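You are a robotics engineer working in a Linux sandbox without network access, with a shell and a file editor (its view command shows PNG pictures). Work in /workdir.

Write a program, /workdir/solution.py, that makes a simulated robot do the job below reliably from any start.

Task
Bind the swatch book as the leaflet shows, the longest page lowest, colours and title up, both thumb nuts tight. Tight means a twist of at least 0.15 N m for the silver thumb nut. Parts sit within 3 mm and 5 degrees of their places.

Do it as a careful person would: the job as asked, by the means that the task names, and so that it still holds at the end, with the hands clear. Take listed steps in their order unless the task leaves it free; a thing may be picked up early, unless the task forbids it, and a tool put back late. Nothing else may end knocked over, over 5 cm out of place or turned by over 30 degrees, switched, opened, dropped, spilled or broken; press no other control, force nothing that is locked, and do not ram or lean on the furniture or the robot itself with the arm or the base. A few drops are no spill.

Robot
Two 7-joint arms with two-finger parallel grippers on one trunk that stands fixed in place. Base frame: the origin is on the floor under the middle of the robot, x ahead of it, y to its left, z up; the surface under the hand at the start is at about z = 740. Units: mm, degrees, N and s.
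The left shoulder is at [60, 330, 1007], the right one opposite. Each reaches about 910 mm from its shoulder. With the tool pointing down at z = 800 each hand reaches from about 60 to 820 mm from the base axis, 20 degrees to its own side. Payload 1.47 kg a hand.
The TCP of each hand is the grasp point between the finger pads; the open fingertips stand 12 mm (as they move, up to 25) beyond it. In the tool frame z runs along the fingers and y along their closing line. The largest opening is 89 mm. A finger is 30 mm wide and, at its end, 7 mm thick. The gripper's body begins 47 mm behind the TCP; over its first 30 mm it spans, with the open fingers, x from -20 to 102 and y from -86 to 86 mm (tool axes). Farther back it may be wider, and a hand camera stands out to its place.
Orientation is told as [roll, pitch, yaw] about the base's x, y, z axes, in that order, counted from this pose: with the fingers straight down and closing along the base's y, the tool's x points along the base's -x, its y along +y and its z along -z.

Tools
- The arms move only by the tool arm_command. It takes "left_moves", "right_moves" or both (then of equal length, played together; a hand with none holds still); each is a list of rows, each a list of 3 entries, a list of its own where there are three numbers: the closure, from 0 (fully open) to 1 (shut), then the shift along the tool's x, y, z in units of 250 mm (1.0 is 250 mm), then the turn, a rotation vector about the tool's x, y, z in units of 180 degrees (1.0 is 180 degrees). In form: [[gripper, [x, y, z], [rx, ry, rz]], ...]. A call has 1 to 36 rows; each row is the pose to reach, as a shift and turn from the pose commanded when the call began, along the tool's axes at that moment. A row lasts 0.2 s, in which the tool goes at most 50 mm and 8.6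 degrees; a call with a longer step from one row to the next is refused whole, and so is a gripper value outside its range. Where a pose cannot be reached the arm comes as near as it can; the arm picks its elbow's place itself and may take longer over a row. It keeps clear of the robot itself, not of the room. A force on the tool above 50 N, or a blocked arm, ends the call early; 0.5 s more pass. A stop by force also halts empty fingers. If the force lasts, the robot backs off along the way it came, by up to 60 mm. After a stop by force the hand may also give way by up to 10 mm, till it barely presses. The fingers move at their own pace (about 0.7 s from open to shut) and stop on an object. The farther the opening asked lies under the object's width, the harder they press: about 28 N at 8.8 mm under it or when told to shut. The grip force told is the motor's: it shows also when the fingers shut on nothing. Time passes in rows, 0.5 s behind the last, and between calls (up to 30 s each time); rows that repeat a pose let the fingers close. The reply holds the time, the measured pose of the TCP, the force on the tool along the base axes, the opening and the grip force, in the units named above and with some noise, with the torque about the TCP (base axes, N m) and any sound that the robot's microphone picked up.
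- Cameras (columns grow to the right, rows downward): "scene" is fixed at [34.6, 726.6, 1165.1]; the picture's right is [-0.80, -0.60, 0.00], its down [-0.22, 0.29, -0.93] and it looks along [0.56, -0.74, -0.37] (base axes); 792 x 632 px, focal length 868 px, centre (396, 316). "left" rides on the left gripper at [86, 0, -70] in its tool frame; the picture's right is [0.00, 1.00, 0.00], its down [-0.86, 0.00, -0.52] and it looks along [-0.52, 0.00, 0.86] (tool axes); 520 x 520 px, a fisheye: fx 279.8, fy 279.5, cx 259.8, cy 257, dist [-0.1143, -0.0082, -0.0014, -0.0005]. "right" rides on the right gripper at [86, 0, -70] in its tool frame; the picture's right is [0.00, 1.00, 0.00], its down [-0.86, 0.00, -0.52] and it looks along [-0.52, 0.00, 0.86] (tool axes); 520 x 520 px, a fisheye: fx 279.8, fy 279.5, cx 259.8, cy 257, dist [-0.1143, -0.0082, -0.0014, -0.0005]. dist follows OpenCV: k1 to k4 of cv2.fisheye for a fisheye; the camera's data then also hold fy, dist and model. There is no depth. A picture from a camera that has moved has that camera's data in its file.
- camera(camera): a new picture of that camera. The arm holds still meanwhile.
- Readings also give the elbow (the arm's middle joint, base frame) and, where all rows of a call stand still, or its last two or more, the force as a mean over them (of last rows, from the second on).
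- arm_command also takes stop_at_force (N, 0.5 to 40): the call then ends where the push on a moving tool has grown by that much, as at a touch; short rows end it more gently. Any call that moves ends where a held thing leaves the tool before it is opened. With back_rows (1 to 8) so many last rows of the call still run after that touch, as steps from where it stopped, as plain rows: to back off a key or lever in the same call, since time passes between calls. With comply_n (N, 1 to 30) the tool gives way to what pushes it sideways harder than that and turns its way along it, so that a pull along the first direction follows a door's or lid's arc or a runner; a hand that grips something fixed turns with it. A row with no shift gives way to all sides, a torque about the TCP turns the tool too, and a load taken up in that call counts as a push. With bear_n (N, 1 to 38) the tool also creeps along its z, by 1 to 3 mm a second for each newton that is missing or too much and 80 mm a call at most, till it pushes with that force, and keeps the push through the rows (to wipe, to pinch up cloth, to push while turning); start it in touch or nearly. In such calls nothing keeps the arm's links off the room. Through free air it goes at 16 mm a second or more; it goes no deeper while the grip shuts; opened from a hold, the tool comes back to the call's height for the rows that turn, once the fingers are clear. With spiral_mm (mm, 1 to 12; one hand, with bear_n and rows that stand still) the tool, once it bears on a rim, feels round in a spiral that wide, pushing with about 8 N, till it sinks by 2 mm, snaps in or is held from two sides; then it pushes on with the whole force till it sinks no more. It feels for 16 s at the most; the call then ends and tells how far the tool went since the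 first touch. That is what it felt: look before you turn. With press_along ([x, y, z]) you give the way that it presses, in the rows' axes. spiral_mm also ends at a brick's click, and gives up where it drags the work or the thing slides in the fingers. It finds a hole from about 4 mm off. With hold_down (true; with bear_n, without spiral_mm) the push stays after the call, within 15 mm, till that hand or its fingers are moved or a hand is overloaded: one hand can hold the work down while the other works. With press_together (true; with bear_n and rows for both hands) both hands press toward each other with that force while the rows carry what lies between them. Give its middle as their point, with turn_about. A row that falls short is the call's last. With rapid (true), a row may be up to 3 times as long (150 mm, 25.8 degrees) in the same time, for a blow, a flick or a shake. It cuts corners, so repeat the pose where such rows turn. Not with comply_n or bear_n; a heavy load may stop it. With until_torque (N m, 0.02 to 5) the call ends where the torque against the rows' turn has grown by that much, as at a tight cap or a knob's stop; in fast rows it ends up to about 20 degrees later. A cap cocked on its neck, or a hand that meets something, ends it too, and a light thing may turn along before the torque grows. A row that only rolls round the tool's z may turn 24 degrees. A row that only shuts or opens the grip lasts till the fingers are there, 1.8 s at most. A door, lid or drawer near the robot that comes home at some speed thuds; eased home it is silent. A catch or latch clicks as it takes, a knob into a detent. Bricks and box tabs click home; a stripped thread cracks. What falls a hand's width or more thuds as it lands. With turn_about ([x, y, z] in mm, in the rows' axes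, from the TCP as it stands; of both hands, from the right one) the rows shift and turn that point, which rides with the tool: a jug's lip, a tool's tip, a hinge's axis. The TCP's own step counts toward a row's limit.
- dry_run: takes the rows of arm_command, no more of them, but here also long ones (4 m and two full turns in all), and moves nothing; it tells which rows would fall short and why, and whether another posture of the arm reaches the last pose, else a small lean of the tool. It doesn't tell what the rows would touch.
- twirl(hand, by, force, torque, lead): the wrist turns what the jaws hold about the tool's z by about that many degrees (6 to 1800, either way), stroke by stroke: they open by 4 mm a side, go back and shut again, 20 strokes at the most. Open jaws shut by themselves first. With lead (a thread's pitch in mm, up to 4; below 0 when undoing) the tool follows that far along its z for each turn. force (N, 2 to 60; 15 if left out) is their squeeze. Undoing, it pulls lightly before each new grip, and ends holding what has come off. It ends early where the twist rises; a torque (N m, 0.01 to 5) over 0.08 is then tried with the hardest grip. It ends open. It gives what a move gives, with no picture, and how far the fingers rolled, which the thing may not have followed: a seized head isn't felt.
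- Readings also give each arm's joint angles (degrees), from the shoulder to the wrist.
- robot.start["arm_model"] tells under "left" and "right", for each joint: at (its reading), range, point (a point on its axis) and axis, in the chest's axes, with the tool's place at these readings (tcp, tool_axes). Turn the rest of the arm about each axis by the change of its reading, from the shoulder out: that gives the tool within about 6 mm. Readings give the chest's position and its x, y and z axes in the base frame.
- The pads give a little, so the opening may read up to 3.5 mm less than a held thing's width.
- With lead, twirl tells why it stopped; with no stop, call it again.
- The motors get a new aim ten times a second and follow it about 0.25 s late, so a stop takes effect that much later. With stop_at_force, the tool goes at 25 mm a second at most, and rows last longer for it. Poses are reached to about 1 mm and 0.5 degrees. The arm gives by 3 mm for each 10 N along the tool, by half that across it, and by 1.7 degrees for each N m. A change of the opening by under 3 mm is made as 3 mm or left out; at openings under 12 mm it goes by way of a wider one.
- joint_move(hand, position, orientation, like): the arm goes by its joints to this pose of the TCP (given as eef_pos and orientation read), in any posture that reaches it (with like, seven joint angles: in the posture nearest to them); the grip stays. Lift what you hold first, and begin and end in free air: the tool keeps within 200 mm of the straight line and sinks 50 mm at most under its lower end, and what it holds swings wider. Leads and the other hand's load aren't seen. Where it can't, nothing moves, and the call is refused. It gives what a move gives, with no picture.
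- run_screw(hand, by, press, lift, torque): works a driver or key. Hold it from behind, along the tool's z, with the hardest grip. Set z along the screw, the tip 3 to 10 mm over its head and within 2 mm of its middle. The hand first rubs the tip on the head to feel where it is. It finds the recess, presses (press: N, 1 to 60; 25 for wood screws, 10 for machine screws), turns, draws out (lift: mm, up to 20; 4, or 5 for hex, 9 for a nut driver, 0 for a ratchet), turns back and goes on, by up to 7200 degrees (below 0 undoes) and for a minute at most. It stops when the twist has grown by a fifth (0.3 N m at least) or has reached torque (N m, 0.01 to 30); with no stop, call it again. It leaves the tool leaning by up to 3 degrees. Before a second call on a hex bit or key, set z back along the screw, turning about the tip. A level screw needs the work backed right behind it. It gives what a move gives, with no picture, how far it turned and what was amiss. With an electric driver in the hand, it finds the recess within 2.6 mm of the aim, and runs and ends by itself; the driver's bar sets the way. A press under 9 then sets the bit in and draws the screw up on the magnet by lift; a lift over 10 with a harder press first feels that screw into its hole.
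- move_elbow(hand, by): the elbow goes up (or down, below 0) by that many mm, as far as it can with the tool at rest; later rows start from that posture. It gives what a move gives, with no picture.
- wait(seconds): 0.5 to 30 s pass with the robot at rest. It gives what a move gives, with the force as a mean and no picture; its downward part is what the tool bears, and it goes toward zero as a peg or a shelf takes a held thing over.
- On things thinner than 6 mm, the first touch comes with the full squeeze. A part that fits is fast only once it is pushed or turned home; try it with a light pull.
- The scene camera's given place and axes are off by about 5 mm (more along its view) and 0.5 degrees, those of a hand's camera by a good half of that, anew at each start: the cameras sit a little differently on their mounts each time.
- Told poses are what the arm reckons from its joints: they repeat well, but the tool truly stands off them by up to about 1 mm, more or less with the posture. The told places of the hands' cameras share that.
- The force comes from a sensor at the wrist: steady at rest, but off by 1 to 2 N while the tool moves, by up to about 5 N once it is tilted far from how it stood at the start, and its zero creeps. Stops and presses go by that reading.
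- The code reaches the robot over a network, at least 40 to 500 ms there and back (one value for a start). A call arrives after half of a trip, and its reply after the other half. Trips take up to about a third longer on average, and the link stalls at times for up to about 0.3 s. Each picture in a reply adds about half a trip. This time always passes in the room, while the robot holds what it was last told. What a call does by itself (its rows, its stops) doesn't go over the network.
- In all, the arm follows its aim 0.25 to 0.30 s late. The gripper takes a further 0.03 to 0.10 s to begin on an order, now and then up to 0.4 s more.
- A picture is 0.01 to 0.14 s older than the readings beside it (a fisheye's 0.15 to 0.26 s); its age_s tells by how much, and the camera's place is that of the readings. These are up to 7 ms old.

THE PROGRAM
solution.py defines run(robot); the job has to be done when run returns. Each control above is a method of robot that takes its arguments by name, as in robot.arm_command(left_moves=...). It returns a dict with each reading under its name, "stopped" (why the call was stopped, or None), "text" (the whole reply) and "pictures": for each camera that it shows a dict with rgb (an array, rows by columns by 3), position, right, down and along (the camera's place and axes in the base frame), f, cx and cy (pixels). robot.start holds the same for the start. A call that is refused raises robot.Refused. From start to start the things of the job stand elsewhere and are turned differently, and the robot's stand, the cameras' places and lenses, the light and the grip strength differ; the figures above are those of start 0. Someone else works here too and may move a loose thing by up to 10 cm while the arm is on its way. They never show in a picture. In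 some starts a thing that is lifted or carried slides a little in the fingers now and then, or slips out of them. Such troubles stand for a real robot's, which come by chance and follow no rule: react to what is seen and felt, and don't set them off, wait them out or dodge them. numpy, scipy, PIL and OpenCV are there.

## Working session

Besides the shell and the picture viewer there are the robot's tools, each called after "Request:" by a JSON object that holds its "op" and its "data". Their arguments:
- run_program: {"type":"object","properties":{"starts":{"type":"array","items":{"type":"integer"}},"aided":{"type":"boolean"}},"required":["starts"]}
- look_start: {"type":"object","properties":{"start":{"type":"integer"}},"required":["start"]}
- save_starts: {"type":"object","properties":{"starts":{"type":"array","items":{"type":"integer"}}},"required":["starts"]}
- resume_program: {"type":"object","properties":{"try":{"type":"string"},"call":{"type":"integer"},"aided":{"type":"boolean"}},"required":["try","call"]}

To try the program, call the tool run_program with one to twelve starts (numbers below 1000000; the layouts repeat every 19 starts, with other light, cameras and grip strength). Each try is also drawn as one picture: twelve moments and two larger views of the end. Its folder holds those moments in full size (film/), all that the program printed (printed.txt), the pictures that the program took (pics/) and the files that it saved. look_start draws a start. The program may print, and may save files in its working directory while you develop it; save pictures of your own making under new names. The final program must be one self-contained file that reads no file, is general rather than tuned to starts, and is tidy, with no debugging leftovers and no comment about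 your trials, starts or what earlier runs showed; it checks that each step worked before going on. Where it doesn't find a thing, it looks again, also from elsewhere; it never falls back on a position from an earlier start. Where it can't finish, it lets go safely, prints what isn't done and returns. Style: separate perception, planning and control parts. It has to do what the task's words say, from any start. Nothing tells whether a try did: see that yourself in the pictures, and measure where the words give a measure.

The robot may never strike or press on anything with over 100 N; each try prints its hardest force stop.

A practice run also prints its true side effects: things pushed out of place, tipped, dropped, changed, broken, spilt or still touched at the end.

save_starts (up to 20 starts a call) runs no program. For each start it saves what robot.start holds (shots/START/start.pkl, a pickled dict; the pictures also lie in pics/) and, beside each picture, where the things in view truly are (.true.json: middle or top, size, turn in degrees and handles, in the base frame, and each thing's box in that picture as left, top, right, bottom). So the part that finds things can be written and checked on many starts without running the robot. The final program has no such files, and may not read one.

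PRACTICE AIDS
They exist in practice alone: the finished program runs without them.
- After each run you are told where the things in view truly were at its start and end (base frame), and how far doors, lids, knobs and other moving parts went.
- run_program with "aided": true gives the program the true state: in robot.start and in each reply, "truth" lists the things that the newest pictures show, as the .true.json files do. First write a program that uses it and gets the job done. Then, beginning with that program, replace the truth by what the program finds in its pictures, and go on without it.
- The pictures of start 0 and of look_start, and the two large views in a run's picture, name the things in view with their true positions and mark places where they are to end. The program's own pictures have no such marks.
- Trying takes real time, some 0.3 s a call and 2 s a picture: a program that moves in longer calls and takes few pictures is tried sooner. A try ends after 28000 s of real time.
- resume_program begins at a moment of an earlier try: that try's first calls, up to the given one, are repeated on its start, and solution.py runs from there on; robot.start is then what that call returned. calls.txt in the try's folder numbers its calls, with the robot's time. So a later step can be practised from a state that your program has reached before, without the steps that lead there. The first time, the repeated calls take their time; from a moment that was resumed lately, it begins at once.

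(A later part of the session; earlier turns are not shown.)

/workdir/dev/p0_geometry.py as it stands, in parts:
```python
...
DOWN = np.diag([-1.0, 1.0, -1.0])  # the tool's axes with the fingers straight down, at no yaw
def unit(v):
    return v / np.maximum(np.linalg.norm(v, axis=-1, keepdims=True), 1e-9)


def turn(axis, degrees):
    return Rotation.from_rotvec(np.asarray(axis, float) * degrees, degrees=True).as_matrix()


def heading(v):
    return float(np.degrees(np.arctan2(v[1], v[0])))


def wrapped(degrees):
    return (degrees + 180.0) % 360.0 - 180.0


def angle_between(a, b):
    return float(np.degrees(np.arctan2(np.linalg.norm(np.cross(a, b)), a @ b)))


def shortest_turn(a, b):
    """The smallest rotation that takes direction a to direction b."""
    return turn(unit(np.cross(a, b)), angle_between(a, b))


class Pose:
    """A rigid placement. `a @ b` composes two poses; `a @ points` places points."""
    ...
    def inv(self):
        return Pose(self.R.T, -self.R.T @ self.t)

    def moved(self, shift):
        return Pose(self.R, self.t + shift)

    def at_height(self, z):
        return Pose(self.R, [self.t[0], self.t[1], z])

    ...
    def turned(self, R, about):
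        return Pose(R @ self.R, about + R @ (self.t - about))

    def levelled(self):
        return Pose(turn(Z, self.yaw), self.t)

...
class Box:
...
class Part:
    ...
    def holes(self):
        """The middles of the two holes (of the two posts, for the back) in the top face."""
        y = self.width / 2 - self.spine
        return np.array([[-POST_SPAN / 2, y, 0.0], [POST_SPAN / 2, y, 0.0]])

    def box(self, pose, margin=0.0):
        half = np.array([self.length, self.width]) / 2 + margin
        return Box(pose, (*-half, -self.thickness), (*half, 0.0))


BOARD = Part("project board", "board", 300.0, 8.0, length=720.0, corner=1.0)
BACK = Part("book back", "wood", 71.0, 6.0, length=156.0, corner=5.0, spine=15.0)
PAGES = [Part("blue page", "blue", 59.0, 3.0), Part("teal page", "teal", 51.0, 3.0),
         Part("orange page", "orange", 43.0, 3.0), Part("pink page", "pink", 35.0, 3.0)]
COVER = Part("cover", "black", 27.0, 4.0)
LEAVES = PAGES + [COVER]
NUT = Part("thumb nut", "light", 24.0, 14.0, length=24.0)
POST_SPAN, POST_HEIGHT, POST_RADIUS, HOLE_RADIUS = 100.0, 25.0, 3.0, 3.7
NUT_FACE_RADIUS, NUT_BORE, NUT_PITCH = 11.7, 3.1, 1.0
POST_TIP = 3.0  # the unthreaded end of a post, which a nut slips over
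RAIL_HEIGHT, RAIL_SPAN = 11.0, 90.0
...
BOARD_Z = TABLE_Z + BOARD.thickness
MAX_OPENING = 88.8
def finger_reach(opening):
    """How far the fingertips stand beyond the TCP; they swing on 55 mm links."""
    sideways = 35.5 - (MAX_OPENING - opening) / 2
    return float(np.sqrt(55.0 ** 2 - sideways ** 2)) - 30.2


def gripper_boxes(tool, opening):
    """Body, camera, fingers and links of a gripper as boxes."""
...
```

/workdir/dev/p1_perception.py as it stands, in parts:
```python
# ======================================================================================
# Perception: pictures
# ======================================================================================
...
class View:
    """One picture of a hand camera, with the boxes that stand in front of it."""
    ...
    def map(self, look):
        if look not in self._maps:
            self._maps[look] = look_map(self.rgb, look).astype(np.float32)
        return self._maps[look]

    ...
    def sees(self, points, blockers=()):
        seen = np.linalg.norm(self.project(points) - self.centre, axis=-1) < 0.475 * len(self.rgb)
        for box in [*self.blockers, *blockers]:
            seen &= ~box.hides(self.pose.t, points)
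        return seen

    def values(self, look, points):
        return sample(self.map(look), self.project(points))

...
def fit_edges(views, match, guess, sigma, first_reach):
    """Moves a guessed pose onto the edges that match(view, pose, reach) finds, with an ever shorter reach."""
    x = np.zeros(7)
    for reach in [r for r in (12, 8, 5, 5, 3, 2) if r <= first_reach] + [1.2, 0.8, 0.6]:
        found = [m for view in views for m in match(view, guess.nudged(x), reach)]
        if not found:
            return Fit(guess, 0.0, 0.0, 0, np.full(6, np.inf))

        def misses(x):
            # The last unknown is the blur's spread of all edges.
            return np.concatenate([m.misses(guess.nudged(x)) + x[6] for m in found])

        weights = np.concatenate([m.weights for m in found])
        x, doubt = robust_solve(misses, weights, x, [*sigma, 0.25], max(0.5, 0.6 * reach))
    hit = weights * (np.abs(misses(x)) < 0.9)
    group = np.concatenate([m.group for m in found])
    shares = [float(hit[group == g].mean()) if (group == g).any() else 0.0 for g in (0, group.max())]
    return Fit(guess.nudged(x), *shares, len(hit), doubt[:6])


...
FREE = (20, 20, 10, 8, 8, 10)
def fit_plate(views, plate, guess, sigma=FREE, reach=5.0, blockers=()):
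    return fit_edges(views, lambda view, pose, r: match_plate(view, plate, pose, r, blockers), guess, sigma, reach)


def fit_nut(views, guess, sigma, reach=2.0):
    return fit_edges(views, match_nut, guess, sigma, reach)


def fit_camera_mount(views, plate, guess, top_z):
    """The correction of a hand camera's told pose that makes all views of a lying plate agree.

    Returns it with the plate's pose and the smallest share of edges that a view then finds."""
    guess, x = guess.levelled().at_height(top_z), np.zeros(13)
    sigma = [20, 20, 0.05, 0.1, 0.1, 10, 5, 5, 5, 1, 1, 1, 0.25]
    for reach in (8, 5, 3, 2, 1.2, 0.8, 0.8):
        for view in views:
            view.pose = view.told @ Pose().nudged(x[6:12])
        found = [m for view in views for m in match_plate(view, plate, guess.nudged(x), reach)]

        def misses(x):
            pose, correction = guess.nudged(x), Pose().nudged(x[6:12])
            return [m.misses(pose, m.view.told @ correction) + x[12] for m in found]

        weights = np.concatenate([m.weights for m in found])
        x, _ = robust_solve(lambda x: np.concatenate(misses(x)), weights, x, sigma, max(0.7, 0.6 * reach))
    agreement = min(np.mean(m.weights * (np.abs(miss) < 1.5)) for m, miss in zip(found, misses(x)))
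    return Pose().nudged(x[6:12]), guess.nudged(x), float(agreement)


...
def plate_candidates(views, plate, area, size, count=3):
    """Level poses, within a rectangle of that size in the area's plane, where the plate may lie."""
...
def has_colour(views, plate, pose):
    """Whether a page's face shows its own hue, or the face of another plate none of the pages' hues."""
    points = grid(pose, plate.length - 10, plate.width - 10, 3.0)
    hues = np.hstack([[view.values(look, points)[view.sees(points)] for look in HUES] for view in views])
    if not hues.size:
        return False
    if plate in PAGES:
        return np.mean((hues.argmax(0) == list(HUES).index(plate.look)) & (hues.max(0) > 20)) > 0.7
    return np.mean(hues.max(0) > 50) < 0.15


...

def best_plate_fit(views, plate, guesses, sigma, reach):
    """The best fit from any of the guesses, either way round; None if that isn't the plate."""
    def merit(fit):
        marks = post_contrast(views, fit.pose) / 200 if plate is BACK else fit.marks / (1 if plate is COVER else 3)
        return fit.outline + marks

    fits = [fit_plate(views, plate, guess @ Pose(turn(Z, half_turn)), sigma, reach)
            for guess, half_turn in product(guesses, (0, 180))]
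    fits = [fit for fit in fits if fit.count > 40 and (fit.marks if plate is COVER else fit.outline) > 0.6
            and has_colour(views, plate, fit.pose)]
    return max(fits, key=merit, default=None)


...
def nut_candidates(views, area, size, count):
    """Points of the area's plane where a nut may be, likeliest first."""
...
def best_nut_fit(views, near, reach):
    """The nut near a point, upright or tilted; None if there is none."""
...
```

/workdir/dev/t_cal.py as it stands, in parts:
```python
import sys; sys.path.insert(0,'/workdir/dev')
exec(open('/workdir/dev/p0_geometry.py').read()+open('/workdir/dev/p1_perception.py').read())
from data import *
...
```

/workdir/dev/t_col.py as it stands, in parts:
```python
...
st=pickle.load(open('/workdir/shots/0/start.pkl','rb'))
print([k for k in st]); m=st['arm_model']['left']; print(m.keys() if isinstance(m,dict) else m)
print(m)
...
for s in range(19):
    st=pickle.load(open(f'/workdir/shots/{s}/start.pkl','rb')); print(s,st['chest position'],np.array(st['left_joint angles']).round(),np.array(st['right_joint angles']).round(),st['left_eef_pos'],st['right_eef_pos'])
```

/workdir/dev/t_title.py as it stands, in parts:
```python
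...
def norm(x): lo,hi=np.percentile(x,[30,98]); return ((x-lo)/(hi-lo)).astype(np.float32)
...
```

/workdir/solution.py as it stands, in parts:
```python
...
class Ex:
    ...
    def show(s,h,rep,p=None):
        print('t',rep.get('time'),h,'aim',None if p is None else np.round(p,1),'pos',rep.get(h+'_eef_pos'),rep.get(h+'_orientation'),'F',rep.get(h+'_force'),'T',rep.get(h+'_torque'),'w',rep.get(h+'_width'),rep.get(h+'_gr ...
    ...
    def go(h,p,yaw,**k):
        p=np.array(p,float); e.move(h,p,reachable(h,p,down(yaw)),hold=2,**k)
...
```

```bash
cd /workdir; python - <<'E'
s=open('dev/p1_perception.py').read()
s=s.replace("np.mean(hues.max(0) > 50) < 0.15","np.mean(hues.max(0) > 85) < 0.1")
s=s.replace("(fit.marks if plate is COVER else fit.outline) > 0.6\n","(fit.marks if plate is COVER else fit.outline) > 0.68\n")
s+='''

def search_plate(views, plate, area, size):
    """The plate anywhere in a rectangle of that size round the area's origin, or None."""
    fits = []
    for z in (BOARD_Z + plate.thickness,) + (() if plate is BACK else (BOARD_Z + RAIL_HEIGHT + plate.thickness,)):
        for guess in plate_candidates(views, plate, area.at_height(z), size):
            view = min(views, key=lambda v: np.linalg.norm(v.pose.t - guess.t) + 1e3 * (not v.sees(guess.t)))
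            fits.append(best_plate_fit([view], plate, guess, (20, 20, 4, 4, 2, 10), 8))
    return max(filter(None, fits), key=lambda fit: fit.outline + fit.marks, default=None)


def search_board(views, area):
    guess = plate_candidates(views, BOARD, area, (1300, 760), 1)[0]
    shares = [fit_plate([view], BOARD, guess, (30, 30, 4, 0.5, 0.5, 5), 12).outline for view in views]
    return guess if np.mean(shares) > 0.75 else None
'''
s=s.replace('''def best_plate_fit(views, plate, guesses, sigma, reach):
    """The best fit from any of the guesses, either way round; None if that isn't the plate."""''','''def best_plate_fit(views, plate, guess, sigma, reach):
    """The better fit near a guess, either way round; None if the plate isn't there."""''')
s=s.replace('''    fits = [fit_plate(views, plate, guess @ Pose(turn(Z, half_turn)), sigma, reach)
            for guess, half_turn in product(guesses, (0, 180))]
''','''    fits = [fit_plate(views, plate, guess @ Pose(turn(Z, half_turn)), sigma, reach) for half_turn in (0, 180)]
''')
open('dev/p1_perception.py','w').write(s)
E
cat > dev/p2_planning.py <<'E'


# ======================================================================================
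# Planning
# ======================================================================================

MAX_STRETCH = 635.0
CARRY_Z = BOARD_Z + BACK.thickness + POST_HEIGHT + 12  # the lowest point of a hand or its load on the way
FINGER_ROOM = 16.0  # how much wider than a part the jaws open to take it


def seat(leaf):
    """A bound leaf's pose in the frame of the back."""
    height = sum(layer.thickness for layer in LEAVES[:LEAVES.index(leaf) + 1])
    return Pose(t=BACK.holes()[0] - leaf.holes()[0] + height * Z)


def nut_seat(post):
    """A tight nut's pose in the frame of the back."""
    return Pose(t=BACK.holes()[post] + (seat(COVER).t[2] + NUT.thickness) * Z)


def is_seated(leaf, pose, book):
    off = book.inv() @ (pose @ leaf.holes()) - seat(leaf) @ leaf.holes()
    return np.abs(off).max() < 2.0 and angle_between(pose.R[:, 2], book.R[:, 2]) < 4


@dataclass
class Bench:
    """What is known of the things on the table."""
    board: Pose = field(default_factory=lambda: Pose(turn(Z, -90), (560, 0, BOARD_Z)))
    plates: dict = field(default_factory=dict)
    rails: dict = field(default_factory=dict)
    nuts: list = field(default_factory=list)
    bound: list = field(default_factory=list)
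    tight: list = field(default_factory=list)

    @property
    def book(self):
        return self.plates[BACK]

    def stack(self, book):
        return [leaf.box(book @ seat(leaf)) for leaf in self.bound]

    def on_book(self, point):
        return BACK.box(self.book).distance(np.append(point[:2], self.book.t[2])) == 0

    def obstacles(self, without=None):
        """Boxes round everything but the part that has the pose `without`."""
        leaflet = Box(self.board @ Pose(turn(X, -22), (0, BOARD.width / 2 + 15, -8)), (-280, 0, 0), (280, 50, 320))
        boxes = [leaflet] + [NUT.box(nut) for nut in self.nuts if nut is not without]
        boxes += [plate.box(pose) for plate, pose in self.plates.items() if pose is not without and plate not in self.bound]
        if self.book is not without:
            boxes += self.stack(self.book) + [NUT.box(self.book @ nut_seat(post)) for post in (0, 1)]
        for (leaf, pose), x in product(self.rails.items(), (-RAIL_SPAN / 2, RAIL_SPAN / 2)):
            boxes.append(Box(pose, (x - 5, -leaf.width / 2, -RAIL_HEIGHT), (x + 5, leaf.width / 2, 0)))
        return boxes


def clearance(boxes, obstacles):
    points = np.vstack([box.points() for box in boxes])
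    return min(float(obstacle.distance(points).min()) for obstacle in obstacles)


def lean_of(tool):
    return shortest_turn(-Z, tool.R[:, 2])


def yaw_of(tool):
    return heading((lean_of(tool).T @ tool.R @ DOWN)[:, 0])


def upright_tool(point, yaw):
    return Pose(turn(Z, yaw) @ DOWN, point)


def pinch(part, depth, yaw=0.0, along=0.0):
    """The tool in a part's frame, shut on its width with the fingertips `depth` under its top."""
    return upright_tool((along, 0.0, finger_reach(part.width) - depth), yaw)


class Reach:
    """Where one arm can go. `side` is 1 for the left arm and -1 for the right one."""

    def __init__(self, shoulder, side):
        self.shoulder, self.side = shoulder, side

    def stretch(self, tool):
        """The distance that upper arm and forearm have to span."""
        axis = tool.R[:, 2]
        span = self.shoulder - (tool.t - 247.0 * axis)
        return float(np.hypot(span @ axis, np.linalg.norm(np.cross(span, axis)) - 76.0))

    def bearing(self, point):
        return heading(point - self.shoulder)

    def winding(self, tool):
        """How far the wrist is wound from its stop, 0 to 360, with the elbow up."""
        return self.side * (yaw_of(tool) - self.bearing(tool.t)) % 360

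    def wound(self, point, winding):
        return upright_tool(point, self.bearing(point) + self.side * winding)

    def leaned(self, tool, about=None, axis=None):
        """The tool, leaned about a point no more than it takes to be in reach, and that lean."""
        about = tool.t if about is None else about
        outward = unit(np.cross(tool.t - self.shoulder, Z))
        axis = outward if axis is None else axis * np.sign(axis @ outward)
        for lean in range(46):
            leaned = tool.turned(turn(axis, lean), about)
            if self.stretch(leaned) <= MAX_STRETCH:
                break
        return leaned, lean

    def viewpoint(self, point, rise, winding):
        """The tool pose from which the camera looks down on a point from about `rise` + 70 mm up."""
        tool = self.wound(point + rise * Z, winding)
        return self.leaned(tool.moved(tool.R[:, 0] * 0.3 * (rise - 110) * (rise > 110)), point)[0]


def path(start, target, yaw_change, step):
    """Poses from one tool pose to another, at most `step` mm and 8 degrees apart."""
    leans = [Rotation.from_matrix(lean_of(tool)).as_rotvec(degrees=True) for tool in (start, target)]
    angle = np.hypot(yaw_change, np.linalg.norm(leans[1] - leans[0])) * 1.05
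    count = int(np.ceil(max(np.linalg.norm(target.t - start.t) / step, angle / 8.0, 1)))
    return [Pose(turn(leans[0] + share * (leans[1] - leans[0]), 1.0) @ turn(Z, yaw_of(start) + share * yaw_change) @ DOWN,
                 start.t + share * (target.t - start.t)) for share in np.arange(1, count + 1) / count]


def plan_grip(reach, bench, part, pose):
    """The best tool pose at which to shut the jaws on a part, and the lean that its reach takes."""
    middle = pose @ (-part.thickness / 2 * Z)
    if part is not NUT:
        frame = pose if pose.tilt > 2.5 else pose.levelled()
        tools = [(frame @ pinch(part, 6.0, yaw, along), abs(along) / 5) for yaw, along in product((0, 180), (0, -18, 18))]
    else:
        # A tilted nut is taken by its two sides that still stand upright.
        yaws = range(0, 360, 15) if pose.tilt < 6 else heading(pose.R[:, 2]) + np.array([0, 180])
        tools = [(Pose(t=middle + NUT.thickness / 2 * Z) @ pinch(NUT, 11.0, yaw), 0.0) for yaw in yaws]
    obstacles, plans = bench.obstacles(without=pose), []
    for tool, cost in tools:
        tool, lean = reach.leaned(tool, middle, tool.R[:, 1 if part is NUT else 0] if part is not NUT else None)
        room = clearance(gripper_boxes(tool, min(part.width + FINGER_ROOM, MAX_OPENING)), obstacles)
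        winding = reach.winding(tool)
        cost += 2 * max(10 - room, 0) + abs(winding - 110) / 60 + 2 * max(abs(winding - 180) - 150, 0)
        plans.append((cost, tool, lean))
    return min(plans, key=lambda plan: plan[0])[1:]


def free_spots(bench, part, without):
    """Level poses on the board with room for the part and the fingers round it."""
    obstacles, half = bench.obstacles(without), np.array([part.length, part.width]) / 2 + (25 if part is NUT else 4)
    spots = [bench.board @ Pose(t=(x, y, part.thickness)) for x, y in
             product(np.arange(-320, 321, 10), np.arange(-140, 141, 10)) if abs(y) + half[1] < BOARD.width / 2]
    margin = 30.0 if part is NUT else 10.0
    return [spot for spot in spots if clearance([part.box(spot)], obstacles) > margin
            and min(part.box(spot).distance(box.points()).min() for box in obstacles) > margin]


def book_in_reach(reaches, book):
    """Whether each arm can turn the nut on its side, and lay a leaf with little lean."""
    return all(reach.stretch(book @ nut_seat(post) @ pinch(NUT, -5.0)) <= MAX_STRETCH
               and reach.leaned(book @ seat(COVER) @ pinch(COVER, -10.0))[1] <= 5 for post, reach in enumerate(reaches))


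def plan_work_place(reaches, bench):
    """The nearest free place at which both arms can work on the book, or None."""
    spots = [Pose(bench.book.R, spot.t) for spot in free_spots(bench, BACK, bench.book)]
    spots = [spot for spot in spots if book_in_reach(reaches, spot.moved(5 * X))]
    return min(spots, key=lambda spot: np.linalg.norm(spot.t - bench.book.t), default=None)


def plan_rest(reaches, bench, part, origin):
    """Where to put a part down so that these arms can take it again with upright fingers."""
    if part is NUT:
        spots = free_spots(bench, NUT, origin)
    else:
        taken = [pose.t for plate, pose in bench.plates.items() if plate is not part and plate not in bench.bound]
        spots = [rails.moved(part.thickness * Z) for rails in bench.rails.values()
                 if all(np.linalg.norm(rails.t - other) > 55 for other in taken)] + [origin.levelled()]

    def cost(spot):
        stretch = max(reach.stretch(spot @ pinch(part, -40.0)) for reach in reaches)
        return 20 * max(stretch + 15 - MAX_STRETCH, 0) + np.linalg.norm(spot.t - origin.t) + 1e3 * bench.on_book(spot.t)

    return min(spots, key=cost)


def plan_release(reach, part, held, spot):
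    """The tool pose that puts a held part on a spot, as level as the tool's lean allows."""
    tool, middle = spot @ held.inv(), spot @ (-part.thickness / 2 * Z)
    if part is NUT:
        tool = min((tool.turned(turn(Z, yaw), middle) for yaw in range(0, 360, 20)),
                   key=lambda turned: abs(reach.winding(turned) - 180) / 10 + max(reach.stretch(turned) - MAX_STRETCH, 0))
    excess = max(angle_between(tool.R[:, 2], -Z) - 30, 0)
    return reach.leaned(tool.turned(turn(unit(np.cross(tool.R[:, 2], -Z)), excess), middle), middle)[0]


def plan_hold(reach, book):
    """The shut fingers, leaned away from the other hand, on the front steps at their end of the book."""
    lean = turn(Y, -32 * reach.side)
    tip = np.array([-52.0 * reach.side, -20.0, seat(PAGES[2]).t[2] + 4])
    return book @ upright_tool(tip + finger_reach(0) * Z, -90).turned(lean, tip)
E
cat > dev/p3_control.py <<'E'


# ======================================================================================
# Control: one arm
# ======================================================================================

class Setback(Exception):
    """A step didn't work; it may be tried again after a new look."""


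@dataclass
class Load:
    """A part in the jaws: its pose in the tool's frame, and the pose that it was taken from."""
    part: Part
    held: Pose
    origin: Pose


class Arm:
    """An arm with its gripper and its camera."""

    def __init__(self, robot, hand):
        self.robot, self.hand = robot, hand
        side = 1 if hand == "left" else -1
        self.reach = Reach(np.array(robot.start["chest position"]) + robot.start["arm_model"][hand]["point"][0], side)
        self.correction = Pose()
        self.opening = MAX_OPENING
        self.load = None
        self.note(robot.start)

    def note(self, reply):
        """Takes in the readings of a reply, and returns why its call was stopped."""
        angles = reply[f"{self.hand}_orientation"]
        self.tool = Pose(Rotation.from_euler("xyz", angles, degrees=True).as_matrix() @ DOWN, reply[f"{self.hand}_eef_pos"])
        self.width, self.joints = reply[f"{self.hand}_width"], reply[f"{self.hand}_joint angles"]
        self.force = np.array(reply[f"{self.hand}_force"], float)
        return reply["stopped"]

    def play(self, poses, **options):
        """Passes through tool poses; returns why it stopped early, if it did."""
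        closure, start = 1 - self.opening / MAX_OPENING, self.tool
        for first in range(0, len(poses), 20):
            steps = [start.inv() @ pose for pose in poses[first:first + 20]]
            rows = [[closure, (step.t / 250).tolist(), (Rotation.from_matrix(step.R).as_rotvec() / np.pi).tolist()]
                    for step in steps]
            stopped = self.note(self.robot.arm_command(**{f"{self.hand}_moves": rows}, **options))
            if stopped:
                return stopped
            start = start @ steps[-1]
        return None

    def path_to(self, target, step):
        """The way to a pose on which the wrist doesn't run into its stop."""
        reach = self.reach
        roughly = (reach.side * (reach.winding(target) - 180 - self.joints[6])
                   + reach.bearing(target.t) - reach.bearing(self.tool.t))
        change = wrapped(yaw_of(target) - yaw_of(self.tool))
        if abs(change) > 10:
            change += 360 * round((roughly - change) / 360)
        return path(self.tool, target, change, step)

    def error(self, target):
        return np.linalg.norm(target.t - self.tool.t), np.degrees(Rotation.from_matrix(target.R.T @ self.tool.R).magnitude())

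    def move(self, target, step=40.0):
        stopped = self.play(self.path_to(target, step))
        self.check_load()
        if stopped:
            raise Setback(f"the {self.hand} arm was {stopped}")
        if max(self.error(target)) > 8:
            raise Setback(f"the {self.hand} arm fell short")

    def settle(self, target):
        """Takes out what is left of the error after a move."""
        for _ in range(4):
            distance, angle = self.error(target)
            if distance < 0.3 and angle < 0.2:
                break
            self.move(target, 5.0)

    def feel(self, target, force=3.5, step=1.5):
        """Goes slowly towards a pose; returns whether it touched something first."""
        stopped = self.play(self.path_to(target, step), stop_at_force=force)
        self.check_load()
        return bool(stopped)

    def lowest(self, tool):
        boxes = gripper_boxes(tool, self.width) + ([self.load.part.box(tool @ self.load.held)] if self.load else [])
        return min(box.points()[:, 2].min() for box in boxes)

    def raised(self, tool):
        """The pose from which a tool pose is approached and to which it is left, clear of all parts."""
        return self.reach.leaned(tool.moved(max(CARRY_Z - self.lowest(tool), 0) * Z))[0]

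    def rise(self):
        if self.lowest(self.tool) < CARRY_Z - 3:
            self.move(self.raised(self.tool), 12.0)

    def travel(self, target):
        """Goes up, over and down to a pose."""
        self.rise()
        over = self.raised(target)
        sag = max(CARRY_Z - 4 - min(map(self.lowest, self.path_to(over, 40.0))), 0)
        if sag > 0:
            self.move(self.reach.leaned(self.tool.moved(sag * Z))[0])
            self.move(self.reach.leaned(over.moved(sag * Z))[0], 30.0)
        self.move(over, 30.0 if self.load else 45.0)
        if max(self.error(target)) > 2:
            self.move(target, 10.0)

    def set_jaws(self, opening):
        self.opening = float(np.clip(opening, 0, MAX_OPENING))
        self.play([self.tool])

    def check_load(self):
        if self.load and abs(self.width - self.load.part.width) > 4.5:
            name, self.load = self.load.part.name, None
            raise Setback(f"the {name} isn't in the fingers")

    def take(self, part, pose, grip):
        """Pinches a part from above and lifts it. The fingertips sink as they shut, so the hand first
        feels how deep they can go."""
        opening = min(part.width + FINGER_ROOM, MAX_OPENING)
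        sink = finger_reach(part.width) - finger_reach(opening) + 0.4
        self.rise()
        self.set_jaws(opening)
        self.travel(grip @ Pose(t=-22 * Z))
        self.settle(grip @ Pose(t=-22 * Z))
        if self.feel(grip @ Pose(t=sink * Z)):
            short = sink - (grip.inv() @ self.tool.t)[2]
            if short > (7.0 if part is NUT else 4.5):
                raise Setback(f"the fingers met something beside the {part.name}")
            grip = grip @ Pose(t=-short * Z)
        self.settle(grip)
        self.set_jaws(part.width - 10)
        self.load = Load(part, self.tool.inv() @ pose, pose)
        self.check_load()
        self.rise()

    def let_go(self):
        """Opens the jaws a little and draws the hand out; returns where the part was."""
        load, self.load = self.load, None
        self.set_jaws(load.part.width + 9)
        pose = self.tool @ load.held
        self.rise()
        return pose

    def put_down(self, tool):
        """Lowers the load till it or the fingers touch down, and lets go."""
        self.travel(tool.moved(20 * Z))
        self.feel(tool.moved(-15 * Z))
        return self.let_go()

    def look(self):
        self.play([self.tool])
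        picture = self.robot.camera(camera=self.hand)["pictures"][self.hand]
        return View(picture, self.correction, gripper_boxes(self.tool, self.width))

    def look_from(self, tool, opening=MAX_OPENING):
        self.rise()
        self.opening = opening
        self.travel(tool)
        return self.look()

    def park(self):
        home = self.reach.wound(self.reach.shoulder + (300, 70 * self.reach.side, -70), 110)
        if self.error(home)[0] > 20:
            self.rise()
            self.move(home)

    def straighten(self):
        """Brings the arm, high over the table, into a posture with the elbow up."""
        tool = self.reach.wound(self.reach.shoulder + (450, -100 * self.reach.side, -40), 150)
        self.rise()
        if self.tool.t[2] < tool.t[2] - 50:
            self.play(self.path_to(self.reach.leaned(self.tool.at_height(tool.t[2] - 50))[0], 40.0))
        self.note(self.robot.joint_move(hand=self.hand, position=tool.t.tolist(), orientation=[0.0, 0.0, wrapped(yaw_of(tool))],
                                        like=[12.0, 5.0, 0.0, 110.0, 0.0, 65.0, -30.0]))


# ======================================================================================
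# Control: looking
# ======================================================================================

class Scout:
    """Carries the hand cameras about and keeps the model of the bench up to date."""

    def __init__(self, arms, bench):
        self.arms, self.bench = arms, bench
        self.book_heights = {}

    def engage(self, arm):
        """Clears the other arm out of this one's way."""
        for other in self.arms:
            if other is not arm:
                other.park()
        return arm

    def nearest_arm(self, point):
        return self.engage(min(self.arms, key=lambda arm: np.linalg.norm(arm.reach.shoulder - point)))

    def overviews(self, attempt):
        """A picture of each half of the board, from another place at each attempt."""
        ahead, rise, winding = ((0, 230, 180), (-70, 200, 60), (60, 260, 150), (-90, 300, 300))[attempt % 4]
        views = []
        for arm in self.arms:
            point = self.bench.board @ (-190 * arm.reach.side, ahead, 0)
            views.append(arm.look_from(arm.reach.viewpoint(point, rise, winding)))
        return views

    def survey(self):
        """Finds the board, the plates with the rails under them, and the nuts that are plain to see."""
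        bench, board = self.bench, None
        for attempt in range(5):
            views = self.overviews(attempt)
            board = board or search_board(views, bench.board)
            if board is None:
                continue
            bench.board = board
            for plate in [BACK] + LEAVES:
                fit = None if plate in bench.plates else search_plate(views, plate, board, (860, 440))
                if fit:
                    bench.plates[plate] = fit.pose.levelled()
            if len(bench.plates) == len(LEAVES) + 1:
                spots = nut_candidates(views, board.moved(NUT.thickness * Z), (760, 340), 2)
                bench.nuts = [Pose(t=point) for score, point in spots if score > 1.15]
                bench.rails = {leaf: bench.plates[leaf].at_height(BOARD_Z + RAIL_HEIGHT) for leaf in LEAVES}
                return
        raise Setback("not found: " + ", ".join(plate.name for plate in [BACK] + LEAVES if plate not in bench.plates))

    def calibrate(self, arm):
        """Finds how the arm's camera sits on its mount, from several views of one page."""
        reach = self.engage(arm).reach
        page = min(PAGES, key=lambda page: abs(np.linalg.norm(self.bench.plates[page].t - reach.shoulder) - 450))
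        arm.correction = Pose()
        pose = self.locate(arm, page)
        views = []
        for rise, winding, lean in ((150, 110, 0), (65, 45, 0), (60, 110, 22), (50, 180, -22), (65, 240, 0), (50, 300, 0)):
            tool = reach.wound(pose.t + rise * Z, winding)
            views.append(arm.look_from(reach.leaned(tool.turned(turn(tool.R[:, 1], lean), pose.t), pose.t)[0]))
        correction, pose, agreement = fit_camera_mount(views, page, pose)
        if agreement < 0.75:
            raise Setback(f"the views of the {page.name} don't agree")
        arm.correction, self.bench.plates[page] = correction, pose

    def over(self, arm, pose, rise):
        """The tool pose above a plate with the camera at one of its ends."""
        tools = [upright_tool(pose.t + rise * Z, pose.yaw + half_turn) for half_turn in (0, 180)]
        return arm.reach.leaned(min(tools, key=lambda tool: abs(arm.reach.winding(tool) - 140)), pose.t)[0]

    def search(self, arm, plate):
        """Looks for a plate that isn't where it was: first nearby, then all over the board."""
        last = self.bench.plates[plate]
        fit = search_plate([arm.look_from(arm.reach.viewpoint(last.t, 190, 150))], plate, last.levelled(), (420, 420))
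        for attempt in range(4):
            fit = fit or search_plate(self.overviews(attempt), plate, self.bench.board, (900, 500))
        if fit is None:
            raise Setback(f"the {plate.name} wasn't found")
        self.bench.plates[plate] = fit.pose

    def locate(self, arm, plate, keep_view=False):
        """The pose of a plate, from close above it."""
        for _ in range(4):
            guess = self.bench.plates[plate]
            view = self.engage(arm).look_from(self.over(arm, guess, 60))
            fit = best_plate_fit([view], plate, guess, FREE, 8)
            if fit is None:
                self.search(arm, plate)
                continue
            self.bench.plates[plate] = fit.pose
            if np.linalg.norm(fit.pose.t - guess.t) < 20:
                return (fit.pose, view) if keep_view else fit.pose
        raise Setback(f"the {plate.name} can't be made out")

    def locate_book(self, arm, top):
        """Finds the topmost plate of the book, and the back under it."""
        bench = self.bench
        pose, view = self.locate(arm, top, keep_view=True)
        guess = (pose if top is BACK else pose @ seat(top).inv()).levelled()
        cover = bench.stack(guess) + ([] if top is BACK else [top.box(pose)])
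        fit = fit_plate([view], BACK, guess, (5, 5, 1, 0.3, 0.3, 3), 2, cover)
        if fit.outline > 0.6:
            bench.plates[BACK] = fit.pose.levelled()
            self.book_heights.setdefault(arm, fit.pose.t[2])
        return pose, view

    def sight_load(self, arm, post=None):
        """Measures, in the same pictures, how the load sits in the hand and where the book lies."""
        bench, load = self.bench, arm.load
        guess = bench.book.at_height(self.book_heights[arm])
        views, tools = [], []
        for place in ((12, -22, 0), (12, 26, 0)) if post is None else ((0, -25, 0), (0, 0, 0)):
            if post is None:
                toward = guess.R[:, 0] @ (guess @ load.held.inv()).R[:, 0]
                tool = guess @ Pose(t=(-place[0] * np.sign(toward), *place[1:])) @ load.held.inv()
                tool = Pose(upright_tool(tool.t, yaw_of(tool)).R, tool.t)
            else:
                tool = arm.reach.wound(guess @ (nut_seat(post).t + place), TWIRL_WINDING)
            arm.travel(arm.raised(tool.at_height(BOARD_Z)))
            views.append(arm.look())
            tools.append(arm.tool)
        load.held = tools[-1].inv() @ self.fit_load(views[-1], load.part, tools[-1] @ load.held)
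        for view, tool in zip(views, tools):
            view.blockers.append(load.part.box(tool @ load.held, 2.0))
        fit = fit_plate(views, BACK, guess, (5, 5, 0.3, 0.1, 0.1, 3), 3, bench.stack(guess))
        if fit.outline < 0.6 or max(fit.doubt[:2]) > 0.4:
            raise Setback("the book isn't where it was")
        bench.plates[BACK] = fit.pose.levelled()

    @staticmethod
    def fit_load(view, part, guess):
        if part is NUT:
            fit = fit_nut([view], guess, (3, 3, 0.5, 3, 3, 3), 3)
        else:
            fit = fit_plate([view], part, guess, FREE, 8)
        if (fit.marks if part in (NUT, COVER) else fit.outline) < 0.7:
            raise Setback(f"the {part.name} can't be made out in the fingers")
        return fit.pose

    def examine_nut(self, arm, near):
        """The pose of the nut near a point, from two or three sides, or None."""
        views = []
        for rise, winding in ((100, 110), (80, 40), (80, 230)):
            tool = arm.reach.viewpoint(near, rise, winding)
            views.append(arm.look_from(arm.reach.leaned(tool.moved(-0.5 * rise * tool.R[:, 0] * (winding == 110)), near)[0]))
            fit = best_nut_fit(views, near, 18) if len(views) > 1 else None
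            if fit and (len(views) == 3 or (fit.pose.tilt < 6 and fit.outline > 0.8)):
                if fit.pose.tilt < 6:
                    fit = fit_nut(views, fit.pose.levelled(), (3, 3, 3, 0.1, 0.1, 0.1))
                return fit.pose
        return None

    def find_nuts(self, count):
        """Searches the board till it knows of so many loose nuts."""
        bench = self.bench
        for attempt in range(1, 5):
            if len(bench.nuts) >= count:
                return
            area = bench.board.moved(NUT.thickness * Z)
            spots = [point for _, point in nut_candidates(self.overviews(attempt), area, (840, 440), 10)]
            spots = [point for point in spots if not (bench.on_book(point) and self.by_post(point))
                     and all(np.linalg.norm((point - nut.t)[:2]) > 25 for nut in bench.nuts)]
            for point in spots[:3]:
                pose = self.examine_nut(self.nearest_arm(point), point) if len(bench.nuts) < count else None
                if pose and not self.by_post(pose.t):
                    bench.nuts.append(pose)
        if not bench.nuts:
            raise Setback("no loose thumb nut was found")

    def by_post(self, point):
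        return min(np.linalg.norm((self.bench.book @ hole - point)[:2]) for hole in BACK.holes()) < 22

    def nut_height(self, view, post):
        """How far the nut on a post stands above its seat; None if there is no nut on that post."""
        target = self.bench.book @ nut_seat(post)
        fits = [fit_nut([view], target.moved(z * Z), (0.5, 0.5, 3, 0.5, 0.5, 0.5)) for z in (0, 3, 6)]
        fit = max(fits, key=lambda fit: fit.outline)
        return fit.pose.t[2] - target.t[2] if fit.outline > 0.7 else None


# ======================================================================================
# The job
# ======================================================================================

TWIRL_WINDING = 315.0  # keeps the turning hand's camera on the side away from the holding hand
TIGHT = 0.25  # N m


class Unfinished(Exception):
    pass


class Binder:
    def __init__(self, robot):
        self.robot = robot
        self.arms = [Arm(robot, "left"), Arm(robot, "right")]
        self.reaches = [arm.reach for arm in self.arms]
        self.bench = Bench()
        self.scout = Scout(self.arms, self.bench)
        self.todo = []

    def bind(self):
        steps = [("find the parts", self.prepare), ("bring the book into reach", self.fetch_book)]
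        steps += [(f"thread the {leaf.name}", lambda leaf=leaf: self.thread(leaf)) for leaf in LEAVES]
        steps += [(f"tighten the {arm.hand} thumb nut", lambda post=post: self.fasten(post)) for post, arm in enumerate(self.arms)]
        steps += [("put the book back in its place", self.return_book)]
        for done, (name, step) in enumerate(steps):
            if not self.attempt(name, step):
                print("Not done: " + "; ".join(name for name, _ in steps[done:]))
                break
        else:
            print("The swatch book is bound.")
        self.attempt("clear the hands", self.clear_hands)

    def attempt(self, name, step, tries=8):
        """Repeats a step till it tells that it is done, with the hands freed after each setback."""
        for _ in range(tries):
            try:
                if step():
                    return True
            except (Setback, self.robot.Refused) as trouble:
                print(f"To {name}: {trouble}")
                self.recover()
        return False

    def recover(self):
        for arm in self.arms:
            for remedy in (self.lay_aside, Arm.straighten):
                try:
                    remedy(arm)
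                except (Setback, self.robot.Refused) as trouble:
                    print(f"While recovering: {trouble}")

    def clear_hands(self):
        for arm in self.arms:
            self.lay_aside(arm)
            arm.park()
        return True

    def prepare(self):
        for arm in self.arms:
            arm.straighten()
        self.scout.survey()
        for arm in self.arms:
            self.scout.calibrate(arm)
        self.home = None
        return True

    def pick(self, arm, part, pose):
        arm.take(part, pose, plan_grip(arm.reach, self.bench, part, pose)[0])

    def lay_aside(self, arm, taker=None):
        """Puts the arm's load, if it has one, where it or another arm can take it anew."""
        load = arm.load
        if load is None:
            return
        spot = plan_rest([arm.reach, (taker or arm).reach], self.bench, load.part, load.origin)
        pose = arm.put_down(plan_release(arm.reach, load.part, load.held, spot)).levelled().at_height(spot.t[2])
        if load.part is NUT:
            self.bench.nuts.append(pose)
        else:
            self.bench.plates[load.part] = pose

    def move_book(self, target):
        arm = self.scout.nearest_arm(self.bench.book.t)
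        self.scout.locate_book(arm, ([BACK] + self.bench.bound)[-1])
        self.pick(arm, BACK, self.bench.book)
        self.bench.plates[BACK] = arm.put_down(plan_release(arm.reach, BACK, arm.load.held, target)).levelled().at_height(target.t[2])
        for leaf in self.bench.bound:
            self.bench.plates[leaf] = self.bench.book @ seat(leaf)
        self.scout.locate_book(arm, ([BACK] + self.bench.bound)[-1])

    def fetch_book(self):
        if not book_in_reach(self.reaches, self.bench.book):
            self.home = self.home or self.bench.book
            place = plan_work_place(self.reaches, self.bench)
            if place is None:
                raise Setback("there is no room for the book in reach of both arms")
            self.move_book(place)
            return False
        for arm in self.arms:
            self.scout.locate_book(arm, BACK)
        return len(self.scout.book_heights) == len(self.arms)

    def return_book(self):
        if self.home and np.linalg.norm(self.home.t - self.bench.book.t) > 5:
            self.move_book(self.home)
            return False
        return True

    def thread(self, leaf):
        """One try at getting a leaf over the posts and down on the stack."""
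        bench, scout = self.bench, self.scout
        arm = scout.nearest_arm(bench.plates[leaf].t)
        self.pick(arm, leaf, scout.locate(arm, leaf))
        if angle_between(arm.tool.R[:, 2], -Z) < 25 and angle_between(arm.load.held.R[:, 2], -Z) < 7:
            scout.sight_load(arm)
        if angle_between(arm.load.held.R[:, 2], -Z) >= 7:
            self.lay_aside(arm)
            return False

        def tool_at(rise):
            place = bench.book @ seat(leaf).moved(rise * Z)
            tool = place @ arm.load.held.inv()
            return arm.reach.leaned(tool, place @ leaf.holes().mean(0), place.R[:, 0])[0]

        clear = POST_HEIGHT - seat(leaf).t[2] + leaf.thickness
        tool = tool_at(clear + 4)
        arm.travel(tool)
        arm.settle(tool)
        arm.feel(tool.moved(-(clear + 6) * Z), 3.0, 1.2)
        if (bench.book.inv() @ arm.tool @ arm.load.held @ leaf.holes())[:, 2].max() - leaf.thickness > POST_HEIGHT - 3:
            raise Setback(f"the {leaf.name} stands on a post")
        arm.let_go()
        bench.plates[leaf] = bench.book @ seat(leaf)
        if not is_seated(leaf, scout.locate_book(arm, leaf)[0], bench.book):
            raise Setback(f"the {leaf.name} doesn't lie on the stack")
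        bench.bound.append(leaf)
        return True

    def fasten(self, post):
        """One try at getting a nut on a post, and tight."""
        bench, scout = self.bench, self.scout
        arm, holder = self.arms[post], self.arms[1 - post]
        if scout.nut_height(scout.locate_book(arm, COVER)[1], post) is None:
            if not self.fetch_nut(arm, 2 - post):
                return False
            self.start_nut(arm, post)
        else:
            arm.set_jaws(NUT.width + 10)
            arm.travel(arm.reach.wound((bench.book @ nut_seat(post) @ pinch(NUT, 8.0)).t, TWIRL_WINDING))
        self.hold_book(holder)
        tight = self.run_down(arm)
        arm.rise()
        holder.rise()
        height = scout.nut_height(scout.locate_book(arm, COVER)[1], post)
        if not tight or height is None or height > 1.5:
            raise Setback("the nut isn't down and tight")
        return True

    def fetch_nut(self, arm, needed):
        """Takes a nut; returns whether it is now square in this arm's jaws."""
        bench, scout = self.bench, self.scout
        scout.find_nuts(needed)
        nut = min(bench.nuts, key=lambda nut: np.linalg.norm(nut.t - arm.reach.shoulder))
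        bench.nuts.remove(nut)
        upright = arm.reach.stretch(upright_tool(nut.t + 30 * Z, 0)) <= MAX_STRETCH
        taker = scout.engage(arm) if upright else scout.nearest_arm(nut.t)
        pose = scout.examine_nut(taker, nut.t)
        if pose is None:
            raise Setback("the nut isn't where it was")
        self.pick(taker, NUT, pose)
        if taker is arm and angle_between(arm.load.held.R[:, 2], -Z) < 2:
            return True
        self.lay_aside(taker, arm)
        return False

    def start_nut(self, arm, post):
        """Slips the nut in the jaws over the tip of a post."""
        self.scout.sight_load(arm, post)
        held, top = arm.load.held, self.bench.book @ (BACK.holes()[post] + POST_HEIGHT * Z)
        tool = arm.reach.wound(top, TWIRL_WINDING)
        tool = tool.moved(top + 3 * Z - tool @ held @ (-NUT.thickness * Z))
        arm.travel(tool)
        arm.settle(tool)
        arm.feel(tool.moved(-(POST_TIP + 8) * Z), 3.0, 1.0)
        sunk = top[2] - (arm.tool @ held @ (-NUT.thickness * Z))[2]
        if sunk < POST_TIP / 2:
            raise Setback("the nut stands on the post")

    def hold_book(self, arm):
        tool = plan_hold(arm.reach, self.bench.book)
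        arm.set_jaws(0)
        arm.travel(tool.moved(15 * Z))
        if not arm.feel(tool.moved(-8 * Z)):
            raise Setback("the holding hand missed the book")
        arm.play([arm.tool] * 5, bear_n=12, press_along=(-Z @ arm.tool.R).tolist(), hold_down=True)

    def run_down(self, arm):
        """Turns the nut under the hand down its thread; returns whether it came tight."""
        arm.load, start = None, arm.tool
        for _ in range(24):
            stopped = arm.note(self.robot.twirl(hand=arm.hand, by=130, force=15, torque=TIGHT, lead=NUT_PITCH))
            arm.opening = arm.width
            if stopped and "torque" in stopped:
                return True
            arm.move(start.at_height(arm.tool.t[2]))
        return False


def run(robot):
    Binder(robot).bind()
E
python - <<'E'
s=open('/workdir/dev/p1_perception.py').read()
s=s.replace("def fit_camera_mount(views, plate, guess, top_z):","def fit_camera_mount(views, plate, guess):")
s=s.replace("guess, x = guess.levelled().at_height(top_z), np.zeros(13)\n    sigma = [20, 20, 0.05, 0.1, 0.1, 10,","x = np.zeros(13)\n    sigma = [20, 20, 10, 3, 3, 10,")
open('/workdir/dev/p1_perception.py','w').write(s)
E
cat > dev/wrap.py <<'E'


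# ---------------- development wrapper ----------------
import pickle as _pk, time as _time, traceback as _tb, sys as _sys
_LOG = None; _PICS = []; _SAID = []
def _r(v, n=1): return np.round(np.asarray(v, float), n).tolist()
def _p(p): return f"{_r(p.t)} yaw {p.yaw:.1f} tilt {p.tilt:.1f}"
def _log(*a):
    _LOG.write(' '.join(str(x) for x in a) + '\n'); _LOG.flush()
def _who():
    f = _sys._getframe(2); names = []
    while f and len(names) < 6:
        if f.f_code.co_name not in ('play', 'call', '<lambda>', 'attempt', 'bind', 'run', 'traced', '_who'): names.append(f.f_code.co_name)
        f = f.f_back
        if f and f.f_code.co_name == 'attempt': break
    return '<'.join(names)
class _Proxy:
    def __init__(s, r): s._r = r; s.start = r.start; s.Refused = r.Refused; s.n = 0; s.t = 0
    def __getattr__(s, name):
        def call(**k):
            try: rep = getattr(s._r, name)(**k)
            except s.Refused as e: _log('REFUSED', name, e, _who()); raise
            s.n += 1
            if name == 'camera':
                _PICS.append((s.n, k['camera'], _who(), rep['pictures'][k['camera']], rep.get('truth')))
                _log(f"#{s.n} PIC {len(_PICS)-1} {k['camera']} {_who()}")
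            elif name != 'dry_run':
                h = k.get('hand') or ('left' if 'left_moves' in k else 'right'); s.t = rep['time']
                extra = {a: b for a, b in k.items() if not a.endswith('moves') and a != 'hand'}
                _log(f"#{s.n} t{rep['time']} {h[0]} {name if name!='arm_command' else len(k[h+'_moves'])} {_who()} pos {rep[h+'_eef_pos']} rpy {rep[h+'_orientation']} w {rep[h+'_width']} F {rep[h+'_force']} J {[int(j) for j in rep[h+'_joint angles']]}",
                     extra if name == 'arm_command' and extra else '', ('STOP ' + rep['stopped'][:110]) if rep['stopped'] else '',
                     ('rolled %s T %s' % (rep.get('fingers rolled'), rep[h+'_torque'])) if name == 'twirl' else '',
                     *[f'{a}={b}' for a, b in rep.items() if 'sound' in a])
            return rep
        return call
def _trace(name, show):
    fn = globals()[name]
    def traced(*a, **k):
        t0 = _time.process_time(); out = fn(*a, **k); who = _sys._getframe(1).f_code.co_name
        if who not in ('<listcomp>', 'best_plate_fit', 'search_plate', 'best_nut_fit', 'search_board'):
            _log(f'   = {name}<{who}', show(a, out), f'{_time.process_time()-t0:.1f}s')
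        return out
    globals()[name] = traced
def _f(f): return 'None' if f is None else f"{_p(f.pose)} out {f.outline:.2f} marks {f.marks:.2f} n {f.count} doubt {_r(f.doubt, 2)}"
_trace('fit_plate', lambda a, o: a[1].name + ' ' + _f(o) + f' moved {_r(o.pose.t - a[2].t)}')
_trace('fit_nut', lambda a, o: _f(o) + f' moved {_r(o.pose.t - a[1].t)}')
_trace('best_plate_fit', lambda a, o: a[1].name + ' ' + _f(o))
_trace('search_plate', lambda a, o: a[1].name + ' ' + _f(o))
_trace('search_board', lambda a, o: o and _p(o))
_trace('best_nut_fit', lambda a, o: _f(o))
_trace('nut_candidates', lambda a, o: [(round(s, 2), _r(p[:2], 0)) for s, p in o])
_trace('fit_camera_mount', lambda a, o: f"{_r(o[0].t)} {_r(Rotation.from_matrix(o[0].R).as_rotvec(degrees=True), 2)} {_p(o[1])} {o[2]:.2f}")
_print = print
def print(*a): _log('SAY', *a); _SAID.append(' '.join(map(str, a))[:110])
_run = run
def run(robot):
    global _LOG
    _LOG = open('log.txt', 'w'); proxy = _Proxy(robot); _PICS.clear(); _SAID.clear()
    try: (globals().get('_test') or _run)(proxy)
    except Exception: _log(_tb.format_exc()); _print(_tb.format_exc()[-700:])
    _pk.dump(_PICS, open('pics.pkl', 'wb')); _print(' | '.join(_SAID)[-600:], f'[{proxy.n} calls, {proxy.t} s]')
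E
cat > dev/build.sh <<'E'
#!/bin/bash
# build.sh [final | extra dev files]
cd /workdir/dev
if [ "$1" = final ]; then cat p0_geometry.py p1_perception.py p2_planning.py p3_control.py > ../solution.py
else cat p0_geometry.py p1_perception.py p2_planning.py p3_control.py wrap.py "$@" > ../solution.py; fi
python -m py_compile ../solution.py && wc -l ../solution.py
E
chmod +x dev/build.sh; dev/build.sh; python -m pyflakes solution.py 2>&1 | head
```

```text
1449 ../solution.py
python3.13: No module named pyflakes
```

Request:
{"op": "run_program", "data": {"starts": [0]}}

```text
start 0: the program ran to its end; ended at 644 s after 467 calls; force stops 0; side effects: none; picture: runs/006_start0/film.png
truly, at the start (base frame, mm): blue swatch page middle [612.0, 275.0, 760.0], turned -80.0 degrees; teal swatch page middle [512.0, -142.0, 760.0], turned -85.0 degrees; orange swatch page middle [601.0, -130.0, 760.0], turned -81.0 degrees; pink swatch page middle [523.0, 263.0, 760.0], turned -84.0 degrees; black book cover middle [680.0, -119.0, 761.0], turned -83.0 degrees; silver thumb nut middle [671.0, 306.0, 755.0], turned -129.0 degrees; silver thumb nut middle [395.0, 175.0, 748.0], turned 153.0 degrees; swatch book back middle [576.0, 68.0, 763.0], turned -82.0 degrees; grey project board middle [569.0, 67.0, 749.0], turned -82.0 degrees
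truly, at the end (base frame, mm): blue swatch page middle [579.0, 68.0, 755.0], turned -82.0 degrees; teal swatch page middle [584.0, 68.0, 758.0], turned -82.0 degrees; orange swatch page middle [589.0, 69.0, 761.0], turned -82.0 degrees; pink swatch page middle [593.0, 69.0, 764.0], turned -82.0 degrees; black book cover middle [546.0, 355.0, 750.0], turned -82.0 degrees; silver thumb nut middle [671.0, 306.0, 755.0], turned -129.0 degrees; silver thumb nut middle [394.0, 175.0, 748.0], turned 153.0 degrees; grey project board middle [569.0, 67.0, 749.0], turned -82.0 degrees; swatch book back middle [576.0, 67.0, 763.0], turned -82.0 degrees
To thread the cover: the cover doesn't lie on the stack | To thread the cover: the cover can't be made out in the fingers | Not done: thread the cover; tighten the left thumb nut; tighten the right thumb nut; put the book back in its  [467 calls, 643.8 s]
```

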